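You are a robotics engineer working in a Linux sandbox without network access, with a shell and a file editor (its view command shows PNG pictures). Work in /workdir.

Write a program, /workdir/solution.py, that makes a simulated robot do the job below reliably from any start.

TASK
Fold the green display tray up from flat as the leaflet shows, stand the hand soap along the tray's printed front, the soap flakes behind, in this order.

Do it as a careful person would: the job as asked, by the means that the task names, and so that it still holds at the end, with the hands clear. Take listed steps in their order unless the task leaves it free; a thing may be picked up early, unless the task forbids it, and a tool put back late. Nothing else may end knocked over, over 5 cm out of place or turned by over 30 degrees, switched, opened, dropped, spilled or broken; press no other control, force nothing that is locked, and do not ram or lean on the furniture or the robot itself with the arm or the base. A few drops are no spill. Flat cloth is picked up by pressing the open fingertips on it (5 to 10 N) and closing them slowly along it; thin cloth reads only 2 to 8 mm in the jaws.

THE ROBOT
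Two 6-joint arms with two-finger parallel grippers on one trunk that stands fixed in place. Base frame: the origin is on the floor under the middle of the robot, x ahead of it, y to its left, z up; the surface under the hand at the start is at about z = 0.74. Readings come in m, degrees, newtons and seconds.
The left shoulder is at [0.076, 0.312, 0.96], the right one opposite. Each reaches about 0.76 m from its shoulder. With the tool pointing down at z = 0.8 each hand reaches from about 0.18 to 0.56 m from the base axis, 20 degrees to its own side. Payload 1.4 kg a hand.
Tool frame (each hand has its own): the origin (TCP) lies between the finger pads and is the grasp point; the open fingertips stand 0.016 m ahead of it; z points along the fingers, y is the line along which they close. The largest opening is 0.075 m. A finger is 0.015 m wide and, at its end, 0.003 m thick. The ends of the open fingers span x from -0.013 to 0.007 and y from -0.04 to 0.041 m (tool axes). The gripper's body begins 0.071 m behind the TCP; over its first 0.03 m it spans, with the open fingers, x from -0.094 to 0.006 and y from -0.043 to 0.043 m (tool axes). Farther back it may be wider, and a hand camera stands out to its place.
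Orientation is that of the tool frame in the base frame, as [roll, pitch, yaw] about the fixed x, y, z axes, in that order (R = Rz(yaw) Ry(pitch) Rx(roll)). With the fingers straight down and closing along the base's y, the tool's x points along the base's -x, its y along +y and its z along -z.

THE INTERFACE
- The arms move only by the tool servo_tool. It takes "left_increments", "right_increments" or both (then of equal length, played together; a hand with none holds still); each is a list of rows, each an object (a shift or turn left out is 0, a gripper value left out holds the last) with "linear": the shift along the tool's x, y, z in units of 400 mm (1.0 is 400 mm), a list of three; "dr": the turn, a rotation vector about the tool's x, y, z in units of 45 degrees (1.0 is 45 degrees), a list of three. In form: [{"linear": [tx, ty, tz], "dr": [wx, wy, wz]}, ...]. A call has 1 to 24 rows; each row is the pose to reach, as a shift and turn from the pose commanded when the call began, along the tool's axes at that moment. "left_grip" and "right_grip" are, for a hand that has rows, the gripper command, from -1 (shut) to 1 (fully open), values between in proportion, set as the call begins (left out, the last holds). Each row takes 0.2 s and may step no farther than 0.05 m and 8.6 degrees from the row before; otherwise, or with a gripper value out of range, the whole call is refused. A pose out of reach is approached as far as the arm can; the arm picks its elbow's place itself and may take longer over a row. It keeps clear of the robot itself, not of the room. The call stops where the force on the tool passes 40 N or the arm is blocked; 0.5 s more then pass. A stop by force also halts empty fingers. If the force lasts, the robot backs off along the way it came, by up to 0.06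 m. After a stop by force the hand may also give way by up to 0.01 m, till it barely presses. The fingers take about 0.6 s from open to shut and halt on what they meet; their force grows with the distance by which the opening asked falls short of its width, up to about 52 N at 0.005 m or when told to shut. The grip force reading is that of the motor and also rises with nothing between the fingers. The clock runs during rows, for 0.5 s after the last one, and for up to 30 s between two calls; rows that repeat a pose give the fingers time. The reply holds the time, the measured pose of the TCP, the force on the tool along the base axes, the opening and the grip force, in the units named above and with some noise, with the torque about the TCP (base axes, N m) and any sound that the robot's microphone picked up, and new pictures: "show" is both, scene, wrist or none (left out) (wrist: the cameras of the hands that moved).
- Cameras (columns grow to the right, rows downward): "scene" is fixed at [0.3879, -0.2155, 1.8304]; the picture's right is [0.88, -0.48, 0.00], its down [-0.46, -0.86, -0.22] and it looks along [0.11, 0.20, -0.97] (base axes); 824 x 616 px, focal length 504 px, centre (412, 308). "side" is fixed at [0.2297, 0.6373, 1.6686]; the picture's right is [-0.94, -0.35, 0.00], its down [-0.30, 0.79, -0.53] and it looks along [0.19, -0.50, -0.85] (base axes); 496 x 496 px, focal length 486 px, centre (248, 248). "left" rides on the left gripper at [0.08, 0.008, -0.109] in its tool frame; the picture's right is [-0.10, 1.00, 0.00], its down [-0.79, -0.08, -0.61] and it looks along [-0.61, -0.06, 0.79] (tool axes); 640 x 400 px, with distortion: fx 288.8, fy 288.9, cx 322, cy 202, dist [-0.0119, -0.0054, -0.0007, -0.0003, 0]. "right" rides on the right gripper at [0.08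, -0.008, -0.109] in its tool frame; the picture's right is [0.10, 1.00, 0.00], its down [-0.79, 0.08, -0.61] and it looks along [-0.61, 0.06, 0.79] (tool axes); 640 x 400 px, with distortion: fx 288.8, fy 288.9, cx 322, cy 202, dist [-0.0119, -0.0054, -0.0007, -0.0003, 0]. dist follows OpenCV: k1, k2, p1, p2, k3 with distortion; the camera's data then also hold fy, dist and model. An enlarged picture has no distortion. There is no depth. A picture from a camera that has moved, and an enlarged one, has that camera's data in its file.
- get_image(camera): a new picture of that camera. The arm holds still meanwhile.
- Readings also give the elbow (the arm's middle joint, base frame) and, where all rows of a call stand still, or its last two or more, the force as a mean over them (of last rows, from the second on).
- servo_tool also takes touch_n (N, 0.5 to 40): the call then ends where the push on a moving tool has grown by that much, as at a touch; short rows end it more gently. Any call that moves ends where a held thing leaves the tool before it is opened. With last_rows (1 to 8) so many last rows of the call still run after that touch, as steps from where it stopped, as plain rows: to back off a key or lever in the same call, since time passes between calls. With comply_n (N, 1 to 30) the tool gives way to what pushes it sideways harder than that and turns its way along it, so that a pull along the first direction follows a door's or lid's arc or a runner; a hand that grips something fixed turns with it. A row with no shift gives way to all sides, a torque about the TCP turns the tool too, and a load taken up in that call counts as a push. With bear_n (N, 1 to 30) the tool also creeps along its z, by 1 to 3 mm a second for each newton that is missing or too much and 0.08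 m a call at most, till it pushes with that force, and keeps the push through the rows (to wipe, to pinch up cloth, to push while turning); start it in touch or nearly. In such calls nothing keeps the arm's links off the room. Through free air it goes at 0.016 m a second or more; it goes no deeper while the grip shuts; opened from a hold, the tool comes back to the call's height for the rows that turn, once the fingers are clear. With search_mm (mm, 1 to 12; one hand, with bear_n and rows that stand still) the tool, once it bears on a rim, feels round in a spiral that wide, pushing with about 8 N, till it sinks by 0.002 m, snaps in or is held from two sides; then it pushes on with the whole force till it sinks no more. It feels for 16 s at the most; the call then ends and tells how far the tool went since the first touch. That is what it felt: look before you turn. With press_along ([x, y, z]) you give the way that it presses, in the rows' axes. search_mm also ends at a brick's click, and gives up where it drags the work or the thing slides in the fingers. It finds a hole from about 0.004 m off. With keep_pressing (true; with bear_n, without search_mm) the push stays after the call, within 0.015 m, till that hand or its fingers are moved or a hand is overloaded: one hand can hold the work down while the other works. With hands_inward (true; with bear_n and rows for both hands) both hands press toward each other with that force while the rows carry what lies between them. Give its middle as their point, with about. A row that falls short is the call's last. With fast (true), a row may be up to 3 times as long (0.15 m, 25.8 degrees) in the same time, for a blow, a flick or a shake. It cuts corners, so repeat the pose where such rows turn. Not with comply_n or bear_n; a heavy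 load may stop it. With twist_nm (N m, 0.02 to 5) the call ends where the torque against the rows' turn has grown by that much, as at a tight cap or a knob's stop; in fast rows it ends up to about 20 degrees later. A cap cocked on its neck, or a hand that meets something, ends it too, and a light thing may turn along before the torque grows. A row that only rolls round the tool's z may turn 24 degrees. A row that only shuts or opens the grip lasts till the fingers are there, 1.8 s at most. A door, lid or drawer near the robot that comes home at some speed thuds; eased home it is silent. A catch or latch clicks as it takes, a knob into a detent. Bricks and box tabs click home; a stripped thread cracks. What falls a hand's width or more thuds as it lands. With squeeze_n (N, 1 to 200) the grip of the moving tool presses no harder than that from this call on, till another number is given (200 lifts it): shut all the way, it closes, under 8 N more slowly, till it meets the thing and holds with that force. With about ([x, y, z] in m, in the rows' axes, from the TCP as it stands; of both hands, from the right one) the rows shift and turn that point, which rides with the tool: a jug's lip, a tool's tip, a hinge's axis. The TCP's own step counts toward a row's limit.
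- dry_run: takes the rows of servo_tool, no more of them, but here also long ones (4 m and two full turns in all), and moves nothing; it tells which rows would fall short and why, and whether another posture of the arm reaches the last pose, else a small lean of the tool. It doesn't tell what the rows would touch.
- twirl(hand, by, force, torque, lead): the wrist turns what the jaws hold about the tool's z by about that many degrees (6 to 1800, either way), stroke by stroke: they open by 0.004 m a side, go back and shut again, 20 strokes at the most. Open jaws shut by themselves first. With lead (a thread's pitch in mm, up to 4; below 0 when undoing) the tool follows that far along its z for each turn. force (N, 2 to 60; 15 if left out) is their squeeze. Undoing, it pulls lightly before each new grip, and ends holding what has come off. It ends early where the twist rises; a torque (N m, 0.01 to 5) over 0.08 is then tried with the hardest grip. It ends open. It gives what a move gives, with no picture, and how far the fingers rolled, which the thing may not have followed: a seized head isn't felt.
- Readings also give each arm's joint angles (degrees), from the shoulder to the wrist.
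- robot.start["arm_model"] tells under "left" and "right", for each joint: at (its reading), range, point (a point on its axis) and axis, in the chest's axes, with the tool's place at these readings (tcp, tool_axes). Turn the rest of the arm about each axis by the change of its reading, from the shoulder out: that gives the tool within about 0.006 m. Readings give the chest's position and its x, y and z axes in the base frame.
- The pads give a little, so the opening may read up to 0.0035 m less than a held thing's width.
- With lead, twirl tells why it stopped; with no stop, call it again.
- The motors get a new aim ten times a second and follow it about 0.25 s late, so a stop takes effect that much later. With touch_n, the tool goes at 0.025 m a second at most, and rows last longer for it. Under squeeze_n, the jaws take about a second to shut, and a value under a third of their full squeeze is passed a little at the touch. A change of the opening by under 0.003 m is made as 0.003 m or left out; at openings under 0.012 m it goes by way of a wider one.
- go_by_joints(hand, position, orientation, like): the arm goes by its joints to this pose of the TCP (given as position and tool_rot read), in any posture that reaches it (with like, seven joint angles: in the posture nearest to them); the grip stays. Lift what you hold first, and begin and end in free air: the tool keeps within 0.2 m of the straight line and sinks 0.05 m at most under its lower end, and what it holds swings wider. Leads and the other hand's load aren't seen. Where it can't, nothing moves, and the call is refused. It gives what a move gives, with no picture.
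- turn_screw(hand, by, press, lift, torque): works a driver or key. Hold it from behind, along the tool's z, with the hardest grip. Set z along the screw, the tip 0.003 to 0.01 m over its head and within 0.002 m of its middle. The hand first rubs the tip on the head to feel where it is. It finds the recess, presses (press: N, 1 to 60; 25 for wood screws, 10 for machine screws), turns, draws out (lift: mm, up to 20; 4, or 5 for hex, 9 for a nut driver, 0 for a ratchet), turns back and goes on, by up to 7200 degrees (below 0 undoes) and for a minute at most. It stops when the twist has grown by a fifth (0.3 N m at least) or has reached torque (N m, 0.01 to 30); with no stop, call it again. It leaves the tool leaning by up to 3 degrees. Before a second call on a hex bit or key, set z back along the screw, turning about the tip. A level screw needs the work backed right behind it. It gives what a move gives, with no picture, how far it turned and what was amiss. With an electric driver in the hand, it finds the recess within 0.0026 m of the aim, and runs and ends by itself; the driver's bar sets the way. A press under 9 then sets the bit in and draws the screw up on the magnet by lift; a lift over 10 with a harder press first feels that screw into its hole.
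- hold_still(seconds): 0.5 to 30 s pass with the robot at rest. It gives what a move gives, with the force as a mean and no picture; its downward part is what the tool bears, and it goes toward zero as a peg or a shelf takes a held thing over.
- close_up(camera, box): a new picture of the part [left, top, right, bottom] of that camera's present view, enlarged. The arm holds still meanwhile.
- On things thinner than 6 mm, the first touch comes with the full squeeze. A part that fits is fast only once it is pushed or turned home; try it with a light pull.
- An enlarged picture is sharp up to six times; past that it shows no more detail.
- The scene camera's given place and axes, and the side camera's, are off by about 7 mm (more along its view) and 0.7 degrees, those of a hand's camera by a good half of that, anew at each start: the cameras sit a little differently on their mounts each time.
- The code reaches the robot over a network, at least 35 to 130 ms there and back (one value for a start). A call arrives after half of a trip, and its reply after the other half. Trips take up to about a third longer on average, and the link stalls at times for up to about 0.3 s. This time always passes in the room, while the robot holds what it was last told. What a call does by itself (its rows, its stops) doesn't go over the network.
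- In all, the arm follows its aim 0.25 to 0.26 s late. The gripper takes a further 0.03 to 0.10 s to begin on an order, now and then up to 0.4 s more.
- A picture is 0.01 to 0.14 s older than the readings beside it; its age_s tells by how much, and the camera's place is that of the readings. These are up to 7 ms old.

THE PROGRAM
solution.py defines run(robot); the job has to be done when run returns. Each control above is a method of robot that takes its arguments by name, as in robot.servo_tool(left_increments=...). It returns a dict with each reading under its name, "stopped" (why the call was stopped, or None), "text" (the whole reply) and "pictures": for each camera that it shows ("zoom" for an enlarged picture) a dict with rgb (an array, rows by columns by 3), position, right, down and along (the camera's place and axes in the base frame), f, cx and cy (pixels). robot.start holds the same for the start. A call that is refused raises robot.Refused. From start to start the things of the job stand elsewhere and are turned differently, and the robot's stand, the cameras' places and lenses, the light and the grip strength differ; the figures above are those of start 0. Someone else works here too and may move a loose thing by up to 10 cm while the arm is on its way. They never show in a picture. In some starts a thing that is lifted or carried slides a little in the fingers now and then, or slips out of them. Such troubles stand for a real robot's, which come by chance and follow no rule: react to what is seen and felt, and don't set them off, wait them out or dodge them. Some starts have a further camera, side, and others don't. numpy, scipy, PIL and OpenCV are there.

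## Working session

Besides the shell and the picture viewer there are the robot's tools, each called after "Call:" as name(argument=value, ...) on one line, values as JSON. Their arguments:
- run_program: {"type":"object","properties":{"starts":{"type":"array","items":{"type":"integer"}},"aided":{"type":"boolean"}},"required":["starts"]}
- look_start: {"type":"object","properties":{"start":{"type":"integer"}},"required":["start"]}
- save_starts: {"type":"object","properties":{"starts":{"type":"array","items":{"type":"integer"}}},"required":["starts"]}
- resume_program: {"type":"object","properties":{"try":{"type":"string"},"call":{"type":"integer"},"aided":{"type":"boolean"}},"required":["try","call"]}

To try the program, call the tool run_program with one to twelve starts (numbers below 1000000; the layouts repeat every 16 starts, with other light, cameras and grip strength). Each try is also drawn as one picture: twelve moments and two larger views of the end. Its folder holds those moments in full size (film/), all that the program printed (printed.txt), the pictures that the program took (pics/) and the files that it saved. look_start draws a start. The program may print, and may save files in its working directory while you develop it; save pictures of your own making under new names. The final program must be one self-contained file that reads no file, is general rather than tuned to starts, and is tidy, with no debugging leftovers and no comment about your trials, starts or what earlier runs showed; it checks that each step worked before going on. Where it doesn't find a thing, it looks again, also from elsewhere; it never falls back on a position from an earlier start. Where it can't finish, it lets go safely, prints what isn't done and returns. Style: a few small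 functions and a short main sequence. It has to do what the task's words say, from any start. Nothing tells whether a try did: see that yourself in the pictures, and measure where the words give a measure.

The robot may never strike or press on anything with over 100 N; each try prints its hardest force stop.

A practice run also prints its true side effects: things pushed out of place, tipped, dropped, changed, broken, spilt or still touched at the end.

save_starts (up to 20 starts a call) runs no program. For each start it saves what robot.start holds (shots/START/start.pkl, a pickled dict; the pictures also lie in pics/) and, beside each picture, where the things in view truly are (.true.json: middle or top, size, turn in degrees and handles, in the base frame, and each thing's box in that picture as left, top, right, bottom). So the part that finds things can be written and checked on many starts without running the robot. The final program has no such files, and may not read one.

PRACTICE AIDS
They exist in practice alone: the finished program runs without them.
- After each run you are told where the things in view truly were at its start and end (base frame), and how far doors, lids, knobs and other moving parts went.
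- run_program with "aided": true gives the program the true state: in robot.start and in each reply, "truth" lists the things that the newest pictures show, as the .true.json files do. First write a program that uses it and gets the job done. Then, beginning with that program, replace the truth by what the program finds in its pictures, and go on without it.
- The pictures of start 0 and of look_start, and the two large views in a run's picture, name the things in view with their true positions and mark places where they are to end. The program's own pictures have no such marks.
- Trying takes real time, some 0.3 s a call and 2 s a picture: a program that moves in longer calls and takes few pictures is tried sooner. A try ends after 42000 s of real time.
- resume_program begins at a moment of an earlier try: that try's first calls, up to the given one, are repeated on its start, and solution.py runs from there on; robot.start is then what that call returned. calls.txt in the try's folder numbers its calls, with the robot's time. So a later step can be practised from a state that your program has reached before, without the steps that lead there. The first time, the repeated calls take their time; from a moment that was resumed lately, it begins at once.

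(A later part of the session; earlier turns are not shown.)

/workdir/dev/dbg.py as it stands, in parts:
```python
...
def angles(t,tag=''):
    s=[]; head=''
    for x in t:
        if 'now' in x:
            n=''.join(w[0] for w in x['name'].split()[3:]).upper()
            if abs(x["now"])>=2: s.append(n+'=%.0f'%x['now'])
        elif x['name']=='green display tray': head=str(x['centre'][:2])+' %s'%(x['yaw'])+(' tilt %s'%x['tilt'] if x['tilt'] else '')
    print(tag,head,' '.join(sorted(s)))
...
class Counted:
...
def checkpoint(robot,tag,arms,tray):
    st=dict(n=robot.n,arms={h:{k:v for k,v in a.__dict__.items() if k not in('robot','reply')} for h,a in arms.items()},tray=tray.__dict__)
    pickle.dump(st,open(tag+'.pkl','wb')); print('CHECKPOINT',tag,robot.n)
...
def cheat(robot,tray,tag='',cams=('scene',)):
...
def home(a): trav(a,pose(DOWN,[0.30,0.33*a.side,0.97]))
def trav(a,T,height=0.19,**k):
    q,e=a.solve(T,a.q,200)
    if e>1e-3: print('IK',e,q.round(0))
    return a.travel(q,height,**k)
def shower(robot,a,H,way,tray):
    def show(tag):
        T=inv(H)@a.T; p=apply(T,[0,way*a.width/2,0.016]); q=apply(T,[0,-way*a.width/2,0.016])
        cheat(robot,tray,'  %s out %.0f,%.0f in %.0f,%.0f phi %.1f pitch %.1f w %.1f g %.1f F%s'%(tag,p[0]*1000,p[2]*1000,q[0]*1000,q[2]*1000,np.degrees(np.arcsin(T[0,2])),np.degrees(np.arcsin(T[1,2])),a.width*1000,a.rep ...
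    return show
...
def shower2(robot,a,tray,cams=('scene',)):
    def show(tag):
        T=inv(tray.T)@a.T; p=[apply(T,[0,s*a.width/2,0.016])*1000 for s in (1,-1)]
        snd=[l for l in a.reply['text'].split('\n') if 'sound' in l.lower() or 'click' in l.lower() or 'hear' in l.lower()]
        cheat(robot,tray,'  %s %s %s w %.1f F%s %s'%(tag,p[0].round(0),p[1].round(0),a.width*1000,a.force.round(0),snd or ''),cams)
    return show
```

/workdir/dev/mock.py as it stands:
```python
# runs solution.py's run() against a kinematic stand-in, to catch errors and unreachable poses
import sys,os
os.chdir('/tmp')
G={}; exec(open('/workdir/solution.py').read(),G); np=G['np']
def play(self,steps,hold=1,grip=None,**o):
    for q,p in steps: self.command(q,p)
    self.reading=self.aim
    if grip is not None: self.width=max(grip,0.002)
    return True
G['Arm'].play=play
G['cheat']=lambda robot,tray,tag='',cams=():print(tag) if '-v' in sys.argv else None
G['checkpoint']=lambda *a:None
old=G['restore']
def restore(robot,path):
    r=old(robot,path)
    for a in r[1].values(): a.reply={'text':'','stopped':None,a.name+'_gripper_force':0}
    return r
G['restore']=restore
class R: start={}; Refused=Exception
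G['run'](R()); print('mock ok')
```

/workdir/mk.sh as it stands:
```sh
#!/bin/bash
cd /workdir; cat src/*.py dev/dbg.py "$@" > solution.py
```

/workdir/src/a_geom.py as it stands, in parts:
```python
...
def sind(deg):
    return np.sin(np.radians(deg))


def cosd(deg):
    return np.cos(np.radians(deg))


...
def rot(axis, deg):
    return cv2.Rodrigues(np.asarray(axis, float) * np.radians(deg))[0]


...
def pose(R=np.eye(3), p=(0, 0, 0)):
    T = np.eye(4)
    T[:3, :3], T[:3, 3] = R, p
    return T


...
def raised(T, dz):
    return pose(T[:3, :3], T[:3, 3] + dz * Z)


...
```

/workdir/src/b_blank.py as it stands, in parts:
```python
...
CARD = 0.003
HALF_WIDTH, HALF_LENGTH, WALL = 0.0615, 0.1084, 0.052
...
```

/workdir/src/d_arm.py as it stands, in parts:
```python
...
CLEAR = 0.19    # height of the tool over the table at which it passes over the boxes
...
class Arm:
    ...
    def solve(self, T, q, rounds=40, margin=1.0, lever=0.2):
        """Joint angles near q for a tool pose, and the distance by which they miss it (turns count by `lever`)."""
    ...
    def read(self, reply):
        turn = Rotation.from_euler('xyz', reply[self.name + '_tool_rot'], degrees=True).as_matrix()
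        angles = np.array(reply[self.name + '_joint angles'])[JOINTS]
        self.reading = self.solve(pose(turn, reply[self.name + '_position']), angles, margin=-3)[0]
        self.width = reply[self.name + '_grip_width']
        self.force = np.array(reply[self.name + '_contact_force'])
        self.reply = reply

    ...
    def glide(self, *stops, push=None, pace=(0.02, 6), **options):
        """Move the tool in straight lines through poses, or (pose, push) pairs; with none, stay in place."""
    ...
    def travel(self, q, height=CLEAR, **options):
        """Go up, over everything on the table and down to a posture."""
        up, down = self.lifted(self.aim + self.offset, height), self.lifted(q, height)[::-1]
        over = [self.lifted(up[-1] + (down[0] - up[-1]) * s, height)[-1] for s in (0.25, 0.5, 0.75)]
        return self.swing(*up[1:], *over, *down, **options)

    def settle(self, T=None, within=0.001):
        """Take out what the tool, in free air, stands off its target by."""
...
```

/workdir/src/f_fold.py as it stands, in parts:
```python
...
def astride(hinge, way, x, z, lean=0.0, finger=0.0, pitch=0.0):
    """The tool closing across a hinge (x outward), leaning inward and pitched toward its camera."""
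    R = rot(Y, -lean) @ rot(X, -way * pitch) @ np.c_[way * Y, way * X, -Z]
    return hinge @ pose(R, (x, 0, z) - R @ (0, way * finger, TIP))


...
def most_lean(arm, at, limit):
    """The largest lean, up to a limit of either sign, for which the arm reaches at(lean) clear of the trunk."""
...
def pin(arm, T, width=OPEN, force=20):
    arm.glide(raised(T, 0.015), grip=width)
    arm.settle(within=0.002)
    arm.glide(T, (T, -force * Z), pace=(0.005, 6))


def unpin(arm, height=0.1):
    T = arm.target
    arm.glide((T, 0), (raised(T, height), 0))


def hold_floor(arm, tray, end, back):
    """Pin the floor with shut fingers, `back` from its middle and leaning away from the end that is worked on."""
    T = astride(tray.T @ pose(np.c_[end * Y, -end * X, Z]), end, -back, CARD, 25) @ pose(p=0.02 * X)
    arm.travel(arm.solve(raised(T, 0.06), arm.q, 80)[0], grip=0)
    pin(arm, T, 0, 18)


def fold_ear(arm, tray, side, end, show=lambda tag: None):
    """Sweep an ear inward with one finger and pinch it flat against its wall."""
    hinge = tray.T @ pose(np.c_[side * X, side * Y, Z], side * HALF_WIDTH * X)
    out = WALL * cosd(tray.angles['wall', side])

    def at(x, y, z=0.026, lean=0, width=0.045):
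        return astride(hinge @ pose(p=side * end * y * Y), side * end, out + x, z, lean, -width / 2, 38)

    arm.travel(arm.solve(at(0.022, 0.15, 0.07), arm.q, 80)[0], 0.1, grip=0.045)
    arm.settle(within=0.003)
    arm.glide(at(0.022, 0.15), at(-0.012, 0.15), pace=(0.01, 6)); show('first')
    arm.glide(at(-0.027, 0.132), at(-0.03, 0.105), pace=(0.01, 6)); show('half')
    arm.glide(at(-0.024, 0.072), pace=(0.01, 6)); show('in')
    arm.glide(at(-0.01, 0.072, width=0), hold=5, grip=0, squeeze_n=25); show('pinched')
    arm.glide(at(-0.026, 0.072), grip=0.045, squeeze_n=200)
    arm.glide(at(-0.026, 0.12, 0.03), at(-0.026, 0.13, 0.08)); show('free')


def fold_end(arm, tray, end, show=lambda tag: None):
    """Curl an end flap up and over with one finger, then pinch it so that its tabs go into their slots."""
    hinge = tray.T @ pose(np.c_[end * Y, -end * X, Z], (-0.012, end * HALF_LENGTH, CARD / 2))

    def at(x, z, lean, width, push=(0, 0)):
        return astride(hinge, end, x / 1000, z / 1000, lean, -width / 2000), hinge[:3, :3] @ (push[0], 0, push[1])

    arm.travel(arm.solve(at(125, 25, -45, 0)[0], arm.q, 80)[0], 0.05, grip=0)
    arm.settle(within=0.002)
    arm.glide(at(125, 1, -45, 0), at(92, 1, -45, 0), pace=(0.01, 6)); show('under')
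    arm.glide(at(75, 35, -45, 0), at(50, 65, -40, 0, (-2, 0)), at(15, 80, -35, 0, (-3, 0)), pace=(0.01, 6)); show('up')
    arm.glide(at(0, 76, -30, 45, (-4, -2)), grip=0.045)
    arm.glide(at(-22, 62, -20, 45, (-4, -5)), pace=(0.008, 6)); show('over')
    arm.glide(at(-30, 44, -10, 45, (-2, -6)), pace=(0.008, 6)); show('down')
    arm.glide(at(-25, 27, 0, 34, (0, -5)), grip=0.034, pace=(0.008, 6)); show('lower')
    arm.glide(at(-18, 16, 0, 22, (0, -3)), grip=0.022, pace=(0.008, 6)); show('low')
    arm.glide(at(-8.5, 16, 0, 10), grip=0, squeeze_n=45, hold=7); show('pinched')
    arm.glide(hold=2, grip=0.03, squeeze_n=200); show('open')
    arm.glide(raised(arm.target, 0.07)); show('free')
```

Call:
resume_program(try="043_start9", call=311, aided=true)

```text
start 9: the program ran to its end; ended at 549 s after 102 calls; force stops 0; side effects: none; picture: runs/045_start9/film.png
truly, at the start (base frame, m): green display tray middle [0.363, 0.035, 0.741], turned -83.0 degrees; hand soap box middle [0.301, 0.449, 0.78], turned 45.0 degrees; hand soap box middle [0.436, 0.372, 0.78], turned 161.0 degrees; hand soap box middle [0.543, 0.295, 0.78], turned -22.0 degrees; soap flakes box middle [0.421, -0.271, 0.802], turned 110.0 degrees; soap flakes box middle [0.526, -0.168, 0.802], turned -174.0 degrees; green display tray right inner wall middle [0.386, -0.158, 0.741], turned to 0.0 degrees (shut 90.0, open 0.0); green display tray left inner wall middle [0.341, 0.227, 0.741], turned to 0.0 degrees (shut 90.0, open 0.0); green display tray right wall top middle [0.383, -0.129, 0.741], turned to 0.0 degrees (shut 90.0, open 0.0); green display tray right front ear middle [0.293, -0.107, 0.741], turned to 0.0 degrees (shut 90.0, open 0.0); green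 display tray left wall top middle [0.344, 0.198, 0.741], turned to 0.0 degrees (shut 90.0, open 0.0); green display tray right outer wall middle [0.379, -0.1, 0.741], turned to 0.0 degrees (shut 90.0, open 0.0); green display tray left outer wall middle [0.348, 0.169, 0.741], turned to 0.0 degrees (shut 90.0, open 0.0)
truly, at the end (base frame, m): green display tray middle [0.372, -0.002, 0.741], turned -92.0 degrees; hand soap box middle [0.273, 0.579, 0.78], turned 20.0 degrees; hand soap box middle [0.398, 0.562, 0.78], turned -159.0 degrees; hand soap box middle [0.529, 0.294, 0.78], turned -24.0 degrees; soap flakes box middle [0.301, -0.54, 0.802], turned -31.0 degrees; soap flakes box middle [0.434, -0.467, 0.802], turned 149.0 degrees; green display tray right inner wall middle [0.367, -0.133, 0.817], turned to 39.7 degrees (shut 90.0, open 0.0); green display tray right wall top middle [0.367, -0.14, 0.79], turned to 10.8 degrees (shut 90.0, open 0.0); green display tray right outer wall middle [0.367, -0.125, 0.764], turned to 57.8 degrees (shut 90.0, open 0.0); green display tray right front ear middle [0.32, -0.105, 0.776], turned to 89.9 degrees (shut 90.0, open 0.0); green display tray left inner wall middle [0.38, 0.192, 0.742], turned to 0.0 degrees (shut 90.0, open 0.0); green display tray right back ear middle [0.416, -0.11, 0.776], turned to 88.6 degrees (shut 90.0, open 0.0); green display tray left wall top middle [0.379, 0.163, 0.742], turned to 0.0 degrees (shut 90.0, open 0.0); green display tray left front ear middle [0.329, 0.104, 0.776], turned to 90.6 degrees (shut 90.0, open 0.0); green display tray left outer wall middle [0.378, 0.133, 0.742], turned to 0.0 degrees (shut 90.0, open 0.0); green display tray left back ear middle [0.424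, 0.101, 0.776], turned to 88.5 degrees (shut 90.0, open 0.0)
truly, parts that move: green display tray right inner wall turns from 90 (shut) to 0 (open) degrees: 0 at the start, 0 to 77.8 on the way, 39.7 at the end; green display tray left inner wall turns from 90 (shut) to 0 (open) degrees: 0 at the start, 0 to 0 on the way, 0 at the end; green display tray right wall top turns from 90 (shut) to 0 (open) degrees: 0 at the start, 0 to 27.5 on the way, 10.8 at the end; green display tray right front ear turns from 90 (shut) to 0 (open) degrees: 0 at the start, 0 to 125.4 on the way, 89.9 at the end; green display tray left wall top turns from 90 (shut) to 0 (open) degrees: 0 at the start, 0 to 0 on the way, 0 at the end; green display tray right outer wall turns from 90 (shut) to 0 (open) degrees: 0 at the start, -0.1 to 101.8 on the way, 57.8 at the end; green display tray left outer wall turns from 90 (shut) to 0 (open) degrees: 0 at the start, 0 to 0 on the way, 0 at the end; green display tray left front ear turns from 90 (shut) to 0 (open) degrees: 90.6 at the start, 90.6 to 90.6 on the way, 90.6 at the end
[0.372, -0.002] -92.0 BW=68 FW=65 LBE=88 LFE=91 RBE=89 RFE=90 RIW=3
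  sq [  -6. -154.   -2.] [  -6. -219.   -4.] w 65.9 F[-2. -2. 20.]  [0.372, -0.002] -92.0 BW=68 FW=65 LBE=88 LFE=91 RBE=89 RFE=90 RIW=3
  top [  -7. -159.   -1.] [  -7. -208.   24.] w 55.0 F[-2. -2. 17.]  [0.372, -0.002] -92.0 BW=68 FW=65 LBE=88 LFE=91 RBE=92 RFE=90 RIW=25 RWT=14
  rest [  -5. -151.   17.] [  -5. -226.   14.] w 74.9 F[-1.  1. -2.]  [0.372, -0.002] -92.0 BW=68 FW=65 LBE=88 LFE=91 RBE=89 RFE=90 RIW=8
  sq [  -6. -152.   -2.] [  -6. -219.   -4.] w 66.6 F[-0. -2. 18.]  [0.372, -0.002] -92.0 BW=68 FW=65 LBE=88 LFE=91 RBE=89 RFE=90 RIW=8
  top [  -7. -160.   -1.] [  -6. -207.   24.] w 53.4 F[-2. -3. 16.]  [0.372, -0.002] -92.0 BW=68 FW=65 LBE=88 LFE=91 RBE=91 RFE=90 RIW=30 RWT=13
  rest [  -3. -152.   15.] [  -4. -227.   13.] w 74.9 F[ 0.  1. -3.]  [0.372, -0.002] -92.0 BW=68 FW=65 LBE=88 LFE=91 RBE=89 RFE=90 RIW=10
CHECKPOINT stroked 368
  under [ -12. -215.   -2.] [ -12. -215.   -2.] w 0.0 F[  2. -11.  -3.]  [0.372, -0.002] -92.0 BW=68 FW=65 LBE=88 LFE=91 RBE=89 RFE=90 RIW=10
  up [ -14. -117.   86.] [ -14. -117.   86.] w 0.0 F[ 2. -2. -3.]  [0.372, -0.002] -92.0 BW=68 FW=65 LBE=88 LFE=91 RBE=89 RFE=90 RIW=19 ROW=75 RWT=10
  over [-15. -72.  67.] [ -15. -114.   49.] w 45.4 F[-6. -2.  5.]  [0.372, -0.002] -92.0 BW=68 FW=65 LBE=88 LFE=91 RBE=117 RFE=112 RIW=31 ROW=99 RWT=28
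  down [-16. -70.  57.] [ -16. -114.   46.] w 45.4 F[-5. -6. 11.]  [0.372, -0.002] -92.0 BW=67 FW=65 LBE=88 LFE=91 RBE=120 RFE=113 RIW=65 ROW=100 RWT=16
  lower [-16. -71.  54.] [ -15. -105.   51.] w 34.6 F[-4. -3. 19.]  [0.372, -0.002] -92.0 BW=66 FW=66 LBE=88 LFE=91 RBE=117 RFE=112 RIW=73 ROW=100 RWT=13
  low [-15. -73.  53.] [-15. -99.  51.] w 25.9 F[-1. -1. 23.]  [0.372, -0.002] -92.0 BW=66 FW=66 LBE=88 LFE=91 RBE=116 RFE=112 RIW=78 ROW=99 RWT=10
  pinched [-13. -92.  56.] [-13. -92.  56.] w 0.0 F[ 3.  1. 18.]  [0.372, -0.002] -92.0 BW=65 FW=66 LBE=88 LFE=91 RBE=120 RFE=118 RIW=55 ROW=101 RWT=23
stop right None ["ow 1 (row 1: the arm can't take that pose from this posture; short by 0.0 m and 5.0 degrees)"]
  open [-15. -81.  60.] [ -15. -111.   59.] w 29.8 F[ 0. -1.  2.]  [0.372, -0.002] -92.0 BW=65 FW=65 LBE=88 LFE=91 RBE=125 RFE=125 RIW=51 ROW=102 RWT=19
  free [-11. -90.  89.] [ -11. -120.   87.] w 30.1 F[ 1.  0. -4.]  [0.372, -0.002] -92.0 BW=65 FW=65 LBE=88 LFE=91 RBE=89 RFE=90 RIW=44 ROW=80 RWT=12
 [0.372, -0.002] -92.0 BW=65 FW=65 LBE=88 LFE=91 RBE=89 RFE=90 RIW=40 ROW=58 RWT=11
CHECKPOINT end 413
```

```bash
cd /workdir; python3 - <<'E'
s=open('src/f_fold.py').read()
old=s[s.index("def hold_floor("):s.index("def fold_ear(")]
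new='''def hold_floor(arm, tray, end, back, across=-0.02, height=CLEAR):
    """Pin the floor with shut fingers, `back` from its middle and leaning away from the end that is worked on."""
    T = astride(tray.T @ pose(np.c_[end * Y, -end * X, Z], across * X), end, -back, CARD, 25)
    arm.travel(arm.solve(raised(T, 0.06), arm.q, 80)[0], height, grip=0)
    pin(arm, T, 0, 18)


def flatten_wall(arm, tray, side, end, show=lambda tag: None):
    """Push a standing wall down onto the floor, so that it springs back to upright."""
    hinge = tray.T @ pose(np.c_[side * X, side * Y, Z], (side * HALF_WIDTH, end * 0.07, CARD / 2))
    rest = tray.angles['wall', side]

    def at(angle, firm=1.0):
        along, normal = rot(Y, -angle) @ X, rot(Y, -angle) @ Z
        x, _, z = 0.041 * along - CARD / 2 * normal
        force = firm * 0.23 * np.clip(angle - rest, 0, 0.45 * angle + 5)
        return astride(hinge, side * end, x, z, 0, 0.025, 15), hinge[:3, :3] @ (normal - 0.2 * along) * force

    start = at(rest - 22)[0]
    arm.travel(arm.solve(raised(start, 0.04), arm.q, 80)[0], 0.1, grip=0.05)
    arm.settle(within=0.003)
    arm.glide(start, *map(at, range(90, 121, 10)), pace=(0.008, 6)); show('120')
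    arm.glide(*map(at, range(130, 151, 10)), pace=(0.008, 6)); show('150')
    arm.glide(*map(at, (160, 170, 176)), pace=(0.008, 6), hold=2); show('flat')
    arm.glide(*[at(angle, 0.7) for angle in range(160, 89, -10)], (at(70)[0], 0), pace=(0.01, 6))
    arm.glide(raised(arm.target, 0.035)); show('free')


'''
s=s.replace(old,new)
old=s[s.index("    arm.glide(at(-0.01, 0.072, width=0)"):s.index("def fold_end(")]
new='''    arm.glide(at(-out, 0.072, width=0), hold=5, grip=0, squeeze_n=25); show('pinched')
    arm.glide(at(-out - 0.068, 0.072, width=0.068), grip=0.068, squeeze_n=200, pace=(0.012, 6))
    arm.glide(raised(arm.target, 0.05)); show('free')


'''
s=s.replace(old,new)
open('src/f_fold.py','w').write(s)
E
cat > dev/x10.py <<'E'
def run(robot):
    robot,arms,tray=restore(robot,'040_start9/clear')
    L,R=arms['left'],arms['right']
    a,b,e=R,L,-1
    for s,across in ((-1,0.008),(1,-0.035)):
        hold_floor(b,tray,e,0.055,across,0.19 if s<0 else 0); flatten_wall(a,tray,s,e,shower2(robot,a,tray,('scene','side',a.name))); unpin(b,0.02)
    checkpoint(robot,'flat',arms,tray)
    for a,b,e in ((R,L,-1),(L,R,1)):
        hold_floor(b,tray,e,0.045,height=0.19 if e>0 else 0)
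        for s in (-1,1):
            sh=shower2(robot,a,tray,('scene','side',a.name))
            fold_ear(a,tray,s,e,lambda t: sh(t) if t in('pinched','free') else None)
        home(a); unpin(b,0.07); home(b)
    cheat(robot,tray,'',('scene','side')); checkpoint(robot,'ears',arms,tray)
E
./mk.sh dev/x10.py; python3 dev/mock.py
```

```text
mock ok
```

Call:
resume_program(try="040_start9", call=200, aided=true)

```text
start 9: the program ran to its end; ended at 501 s after 120 calls; force stops 0; side effects: none; picture: runs/046_start9/film.png
truly, at the start (base frame, m): green display tray middle [0.363, 0.035, 0.741], turned -83.0 degrees; hand soap box middle [0.301, 0.449, 0.78], turned 45.0 degrees; hand soap box middle [0.436, 0.372, 0.78], turned 161.0 degrees; hand soap box middle [0.543, 0.295, 0.78], turned -22.0 degrees; soap flakes box middle [0.421, -0.271, 0.802], turned 110.0 degrees; soap flakes box middle [0.526, -0.168, 0.802], turned -174.0 degrees; green display tray right inner wall middle [0.386, -0.158, 0.741], turned to 0.0 degrees (shut 90.0, open 0.0); green display tray left inner wall middle [0.341, 0.227, 0.741], turned to 0.0 degrees (shut 90.0, open 0.0); green display tray right wall top middle [0.383, -0.129, 0.741], turned to 0.0 degrees (shut 90.0, open 0.0); green display tray right front ear middle [0.293, -0.107, 0.741], turned to 0.0 degrees (shut 90.0, open 0.0); green display tray left wall top middle [0.344, 0.198, 0.741], turned to 0.0 degrees (shut 90.0, open 0.0); green display tray right outer wall middle [0.379, -0.1, 0.741], turned to 0.0 degrees (shut 90.0, open 0.0); green display tray left outer wall middle [0.348, 0.169, 0.741], turned to 0.0 degrees (shut 90.0, open 0.0)
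truly, at the end (base frame, m): green display tray middle [0.335, -0.013, 0.741], turned -109.0 degrees; hand soap box middle [0.273, 0.579, 0.78], turned 20.0 degrees; hand soap box middle [0.398, 0.562, 0.78], turned -159.0 degrees; hand soap box middle [0.543, 0.295, 0.78], turned -22.0 degrees; soap flakes box middle [0.301, -0.54, 0.802], turned -31.0 degrees; soap flakes box middle [0.434, -0.467, 0.802], turned 149.0 degrees; green display tray right inner wall middle [0.27, -0.196, 0.742], turned to -0.0 degrees (shut 90.0, open 0.0); green display tray right wall top middle [0.28, -0.169, 0.742], turned to -0.0 degrees (shut 90.0, open 0.0); green display tray left front ear middle [0.306, 0.133, 0.766], turned to -28.0 degrees (shut 90.0, open 0.0); green display tray right back ear middle [0.335, -0.126, 0.77], turned to 86.5 degrees (shut 90.0, open 0.0); green display tray right outer wall middle [0.29, -0.141, 0.742], turned to 0.0 degrees (shut 90.0, open 0.0); green display tray left inner wall middle [0.399, 0.17, 0.742], turned to 0.0 degrees (shut 90.0, open 0.0); green display tray right front ear middle [0.22, -0.108, 0.766], turned to -32.3 degrees (shut 90.0, open 0.0); green display tray left wall top middle [0.389, 0.142, 0.742], turned to 0.0 degrees (shut 90.0, open 0.0); green display tray left outer wall middle [0.38, 0.114, 0.742], turned to 0.1 degrees (shut 90.0, open 0.0); green display tray left back ear middle [0.406, 0.073, 0.77], turned to 89.8 degrees (shut 90.0, open 0.0)
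truly, parts that move: green display tray right inner wall turns from 90 (shut) to 0 (open) degrees: 0 at the start, 0 to 0 on the way, -0 at the end; green display tray left inner wall turns from 90 (shut) to 0 (open) degrees: 0 at the start, 0 to 0 on the way, 0 at the end; green display tray right wall top turns from 90 (shut) to 0 (open) degrees: 0 at the start, 0 to 0 on the way, -0 at the end; green display tray right front ear turns from 90 (shut) to 0 (open) degrees: 0 at the start, -76.3 to 0 on the way, -32.3 at the end; green display tray left wall top turns from 90 (shut) to 0 (open) degrees: 0 at the start, 0 to 0 on the way, 0 at the end; green display tray right outer wall turns from 90 (shut) to 0 (open) degrees: 0 at the start, 0 to 0.2 on the way, 0 at the end; green display tray left outer wall turns from 90 (shut) to 0 (open) degrees: 0 at the start, 0 to 0.1 on the way, 0.1 at the end; green display tray left front ear turns from 90 (shut) to 0 (open) degrees: -1.2 at the start, -76.3 to -1.2 on the way, -28 at the end
-21 RFE=-21
  flat [-30. -69.  10.] [ 19. -71.   9.] w 49.6 F[ 3.  1. 26.]  [0.374, -0.003] -91.0 BW=66 FW=161 LFE=-76 RFE=-76
  free [-76. -66.  81.] [-26. -69.  82.] w 49.9 F[ 0. -0. -3.]  [0.374, -0.003] -91.0 BW=65 FW=88 LFE=-37 RFE=-37
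  120 [-47. -83.  32.] [  4. -82.  26.] w 50.6 F[8. 1. 4.]  [0.359, -0.007] -100.0 BW=137 FW=87 LBE=-5 LFE=-37 RBE=-5 RFE=-37
  150 [-23. -84.  23.] [ 26. -76.  19.] w 49.9 F[ 4.  2. 20.]  [0.359, -0.007] -100.0 BW=145 FW=87 LBE=-22 LFE=-37 RBE=-22 RFE=-37
  flat [  9. -78.  -1.] [ 60. -71.   2.] w 51.5 F[-1. -0. 23.]  [0.359, -0.007] -100.0 BW=112 FW=87 LBE=-11 LFE=-37 RBE=-11 RFE=-37
  free [ 51. -54.  81.] [101. -46.  81.] w 49.9 F[-0. -0. -3.]  [0.34, -0.009] -110.0 BW=75 FW=87 LBE=-11 LFE=-37 RBE=-11 RFE=-37
CHECKPOINT flat 248
stop right None ["ow 16 (row 16: the arm would meet the robot's body; short by 0.024 m and 3.0 degrees)"]
stop right None ["ow 1 (row 1: the arm would meet the robot's body; short by 0.015 m and 1.0 degrees)"]
stop right None ["ow 1 (row 1: the arm would meet the robot's body; short by 0.013 m and 1.0 degrees)"]
stop right None ["ow 1 (row 1: the arm would meet the robot's body; short by 0.012 m and 1.0 degrees)"]
stop right None ["ow 1 (row 1: the arm would meet the robot's body; short by 0.02 m and 1.0 degrees)"]
  pinched [-103. -135.  100.] [ -88. -134.  101.] w 15.0 F[3. 1. 2.]  [0.34, -0.009] -110.0 BW=75 FW=87 LBE=-11 LFE=-37 RFE=-37
  free [-62. -68.  83.] [  6. -68.  83.] w 68.2 F[-0.  1. -4.]  [0.34, -0.009] -110.0 BW=75 FW=88 LBE=-11 LFE=-37 RBE=-11 RFE=-32
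  pinched [ 60. -75.  24.] [ 70. -75.  24.] w 10.2 F[ 5. -1.  0.]  [0.34, -0.009] -110.0 BW=81 FW=88 LBE=-11 LFE=-37 RBE=172
  free [  1. -72.  79.] [ 68. -73.  80.] w 67.8 F[-0. -0. -3.]  [0.339, -0.009] -111.0 BW=81 FW=88 LBE=-11 LFE=-37 RBE=89 RFE=-32
stop right None ["ow 6 (row 6: the arm would meet the robot's body; short by 0.007 m and 1.0 degrees)"]
  pinched [-60.  72.  25.] [-64.  72.  25.] w 4.2 F[-4.  1.  0.]  [0.339, -0.009] -111.0 BW=81 FW=90 LBE=-11 LFE=-28 RBE=89 RFE=-32
  free [ 7. 72. 76.] [-62.  72.  76.] w 68.2 F[ 1. -1. -4.]  [0.339, -0.009] -111.0 BW=81 FW=88 LBE=-11 LFE=-28 RBE=89 RFE=-32
  pinched [64. 75. 19.] [56. 75. 19.] w 7.4 F[ 6.  0. -0.]  [0.339, -0.009] -110.0 BW=87 FW=88 LBE=172 LFE=-28 RBE=89 RFE=-32
  free [63. 74. 75.] [-6. 75. 75.] w 68.5 F[ 1.  1. -3.]  [0.338, -0.009] -109.0 BW=87 FW=88 LBE=90 LFE=-28 RBE=89 RFE=-32
 [0.335, -0.013] -109.0 LBE=90 LFE=-28 RBE=86 RFE=-32
CHECKPOINT ears 320
```

```bash
cd /workdir; python3 - <<'E'
s=open('src/f_fold.py').read()
old=s[s.index("def flatten_wall("):s.index("def fold_ear(")]
new='''def flatten_wall(arm, hinge, way, rest, show=lambda tag: None):
    """Press a standing wall over by its edge with the back of a finger, so that it springs back to upright."""
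    def touch(angle, lean):
        edge = (WALL - 0.001) * np.array([cosd(angle), 0, sind(angle)])
        return astride(hinge, way, edge[0], edge[2], lean) @ pose(p=(0, way * 0.0065, 0.009))

    def at(angle, lean, inward, down):
        return touch(angle, lean), hinge[:3, :3] @ (-inward, 0, -down)

    lean = most_lean(arm, lambda lean: touch(rest, lean), 46)
    arm.travel(arm.solve(raised(touch(rest, lean), 0.015), arm.q, 80)[0], 0.08, grip=0)
    arm.settle(within=0.002)
    path = [at(rest, lean, 0, 0), at(rest + 2, lean, 2, 7), at(92, lean, 4, 14), at(110, lean, 3, 15), at(125, lean, 2, 15)]
    arm.glide(*path, pace=(0.006, 6)); show('125')
    arm.glide(at(138, lean, 2, 16), at(150, lean - 10, 3, 19), pace=(0.006, 5)); show('150')
    arm.glide(at(162, lean - 25, 3, 22), pace=(0.006, 5), hold=2); show('flat')
    arm.glide(at(145, lean - 10, 2, 13), at(125, lean, 1, 11), at(105, lean, 1, 8), at(86, lean, 0, 2), pace=(0.008, 6)); show('back')
    arm.glide((raised(arm.target, 0.025), 0))


'''
s=s.replace(old,new)
open('src/f_fold.py','w').write(s)
E
cat > dev/x12.py <<'E'
def run(robot):
    robot,arms,tray=restore(robot,'039_start9/walls')
    a=arms['right']; c=a.side
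    for s in (-1,1):
        H=tray.T@pose(np.c_[s*X,s*Y,Z],(s*HALF_WIDTH,0.06*c,CARD))
        if s<0: trav(a,astride(H,c*s,0.02,0.12,20))
        flatten_wall(a,H,c*s,tray.angles['wall',s],shower(robot,a,H,c*s,tray)); cheat(robot,tray,'rest',('scene','side'))
    home(a); cheat(robot,tray,'',('scene','side')); checkpoint(robot,'flat',arms,tray)
E
./mk.sh dev/x12.py; python3 dev/mock.py
```

```text
mock ok
```

Call:
resume_program(try="039_start9", call=143, aided=true)

```text
start 9: the program ran to its end; ended at 263 s after 31 calls; force stops 0; side effects: none; picture: runs/047_start9/film.png
truly, at the start (base frame, m): green display tray middle [0.363, 0.035, 0.741], turned -83.0 degrees; hand soap box middle [0.301, 0.449, 0.78], turned 45.0 degrees; hand soap box middle [0.436, 0.372, 0.78], turned 161.0 degrees; hand soap box middle [0.543, 0.295, 0.78], turned -22.0 degrees; soap flakes box middle [0.421, -0.271, 0.802], turned 110.0 degrees; soap flakes box middle [0.526, -0.168, 0.802], turned -174.0 degrees; green display tray right inner wall middle [0.386, -0.158, 0.741], turned to 0.0 degrees (shut 90.0, open 0.0); green display tray left inner wall middle [0.341, 0.227, 0.741], turned to 0.0 degrees (shut 90.0, open 0.0); green display tray right wall top middle [0.383, -0.129, 0.741], turned to 0.0 degrees (shut 90.0, open 0.0); green display tray right front ear middle [0.293, -0.107, 0.741], turned to 0.0 degrees (shut 90.0, open 0.0); green display tray left wall top middle [0.344, 0.198, 0.741], turned to 0.0 degrees (shut 90.0, open 0.0); green display tray right outer wall middle [0.379, -0.1, 0.741], turned to 0.0 degrees (shut 90.0, open 0.0); green display tray left outer wall middle [0.348, 0.169, 0.741], turned to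 0.0 degrees (shut 90.0, open 0.0)
truly, at the end (base frame, m): green display tray middle [0.403, 0.024, 0.741], turned -153.0 degrees; hand soap box middle [0.301, 0.449, 0.78], turned 45.0 degrees; hand soap box middle [0.436, 0.372, 0.78], turned 161.0 degrees; hand soap box middle [0.543, 0.295, 0.78], turned -22.0 degrees; soap flakes box middle [0.442, -0.285, 0.802], turned 106.0 degrees; soap flakes box middle [0.527, -0.17, 0.802], turned -173.0 degrees; green display tray front wall middle [0.367, 0.094, 0.762], turned to 50.8 degrees (shut 90.0, open 0.0); green display tray left front ear middle [0.485, 0.154, 0.761], turned to -0.5 degrees (shut 90.0, open 0.0); green display tray right back ear middle [0.32, -0.103, 0.763], turned to -0.7 degrees (shut 90.0, open 0.0); green display tray right front ear middle [0.25, 0.033, 0.761], turned to -0.4 degrees (shut 90.0, open 0.0); green display tray right inner wall middle [0.231, -0.064, 0.743], turned to 1.1 degrees (shut 90.0, open 0.0); green display tray right wall top middle [0.257, -0.051, 0.742], turned to 1.2 degrees (shut 90.0, open 0.0); green display tray right outer wall middle [0.283, -0.037, 0.742], turned to 0.4 degrees (shut 90.0, open 0.0); green display tray left outer wall middle [0.523, 0.086, 0.742], turned to 0.3 degrees (shut 90.0, open 0.0); green display tray back wall middle [0.438, -0.043, 0.764], turned to 57.2 degrees (shut 90.0, open 0.0); green display tray left wall top middle [0.55, 0.1, 0.742], turned to 0.0 degrees (shut 90.0, open 0.0)
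truly, parts that move: green display tray right inner wall turns from 90 (shut) to 0 (open) degrees: 0 at the start, 0 to 1.2 on the way, 1.1 at the end; green display tray left inner wall turns from 90 (shut) to 0 (open) degrees: 0 at the start, 0 to 0 on the way, 0 at the end; green display tray right wall top turns from 90 (shut) to 0 (open) degrees: 0 at the start, 0 to 1.5 on the way, 1.2 at the end; green display tray right front ear turns from 90 (shut) to 0 (open) degrees: 0 at the start, -1.1 to 0 on the way, -0.4 at the end; green display tray left wall top turns from 90 (shut) to 0 (open) degrees: 0 at the start, 0 to 0 on the way, 0 at the end; green display tray right outer wall turns from 90 (shut) to 0 (open) degrees: 0 at the start, 0 to 2 on the way, 0.4 at the end; green display tray left outer wall turns from 90 (shut) to 0 (open) degrees: 0 at the start, 0 to 0.7 on the way, 0.3 at the end; green display tray left front ear turns from 90 (shut) to 0 (open) degrees: -1.2 at the start, -1.2 to -0.5 on the way, -0.5 at the end
  125 out -38,-7 in -38,-7 phi 38.5 pitch 0.7 w 0.0 g 33.6 F[-10.  -0.   6.] [0.464, -0.048] -121.0 tilt 24 BW=64 FW=26 ROW=2
  150 out -40,-8 in -40,-8 phi 33.8 pitch -1.4 w 0.0 g 34.1 F[4. 6. 8.] [0.462, -0.05] -123.0 tilt 32 BW=62 FW=36
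  flat out -40,-8 in -40,-8 phi 20.7 pitch -2.1 w 0.0 g 33.9 F[ 2.  6. 14.] [0.462, -0.05] -123.0 tilt 31 BW=62 FW=42
  back out 9,36 in 9,36 phi 44.2 pitch -0.1 w 0.0 g 34.5 F[ 8.  4. -3.] [0.443, -0.058] -136.0 BW=62 FW=50
rest [0.443, -0.058] -136.0 BW=62 FW=50
  125 out -34,-5 in -34,-5 phi 38.7 pitch -1.1 w 0.0 g 34.3 F[-1. -7.  6.] [0.412, 0.001] -149.0 tilt 38 BW=44 FW=50
  150 out -34,-6 in -34,-6 phi 34.4 pitch -1.0 w 0.0 g 33.9 F[8. 0. 8.] [0.413, -0.001] -149.0 tilt 42 BW=49 FW=51
  flat out -34,-6 in -34,-6 phi 22.6 pitch -1.2 w 0.0 g 34.2 F[ 3. -3. 13.] [0.411, 0.002] -149.0 tilt 36 BW=50 FW=51
  back out 5,31 in 5,31 phi 42.2 pitch -0.6 w 0.0 g 34.5 F[ 2.  3. -2.] [0.403, 0.024] -153.0 BW=57 FW=51
rest [0.403, 0.024] -153.0 BW=57 FW=51
 [0.403, 0.024] -153.0 BW=57 FW=51
CHECKPOINT flat 174
```

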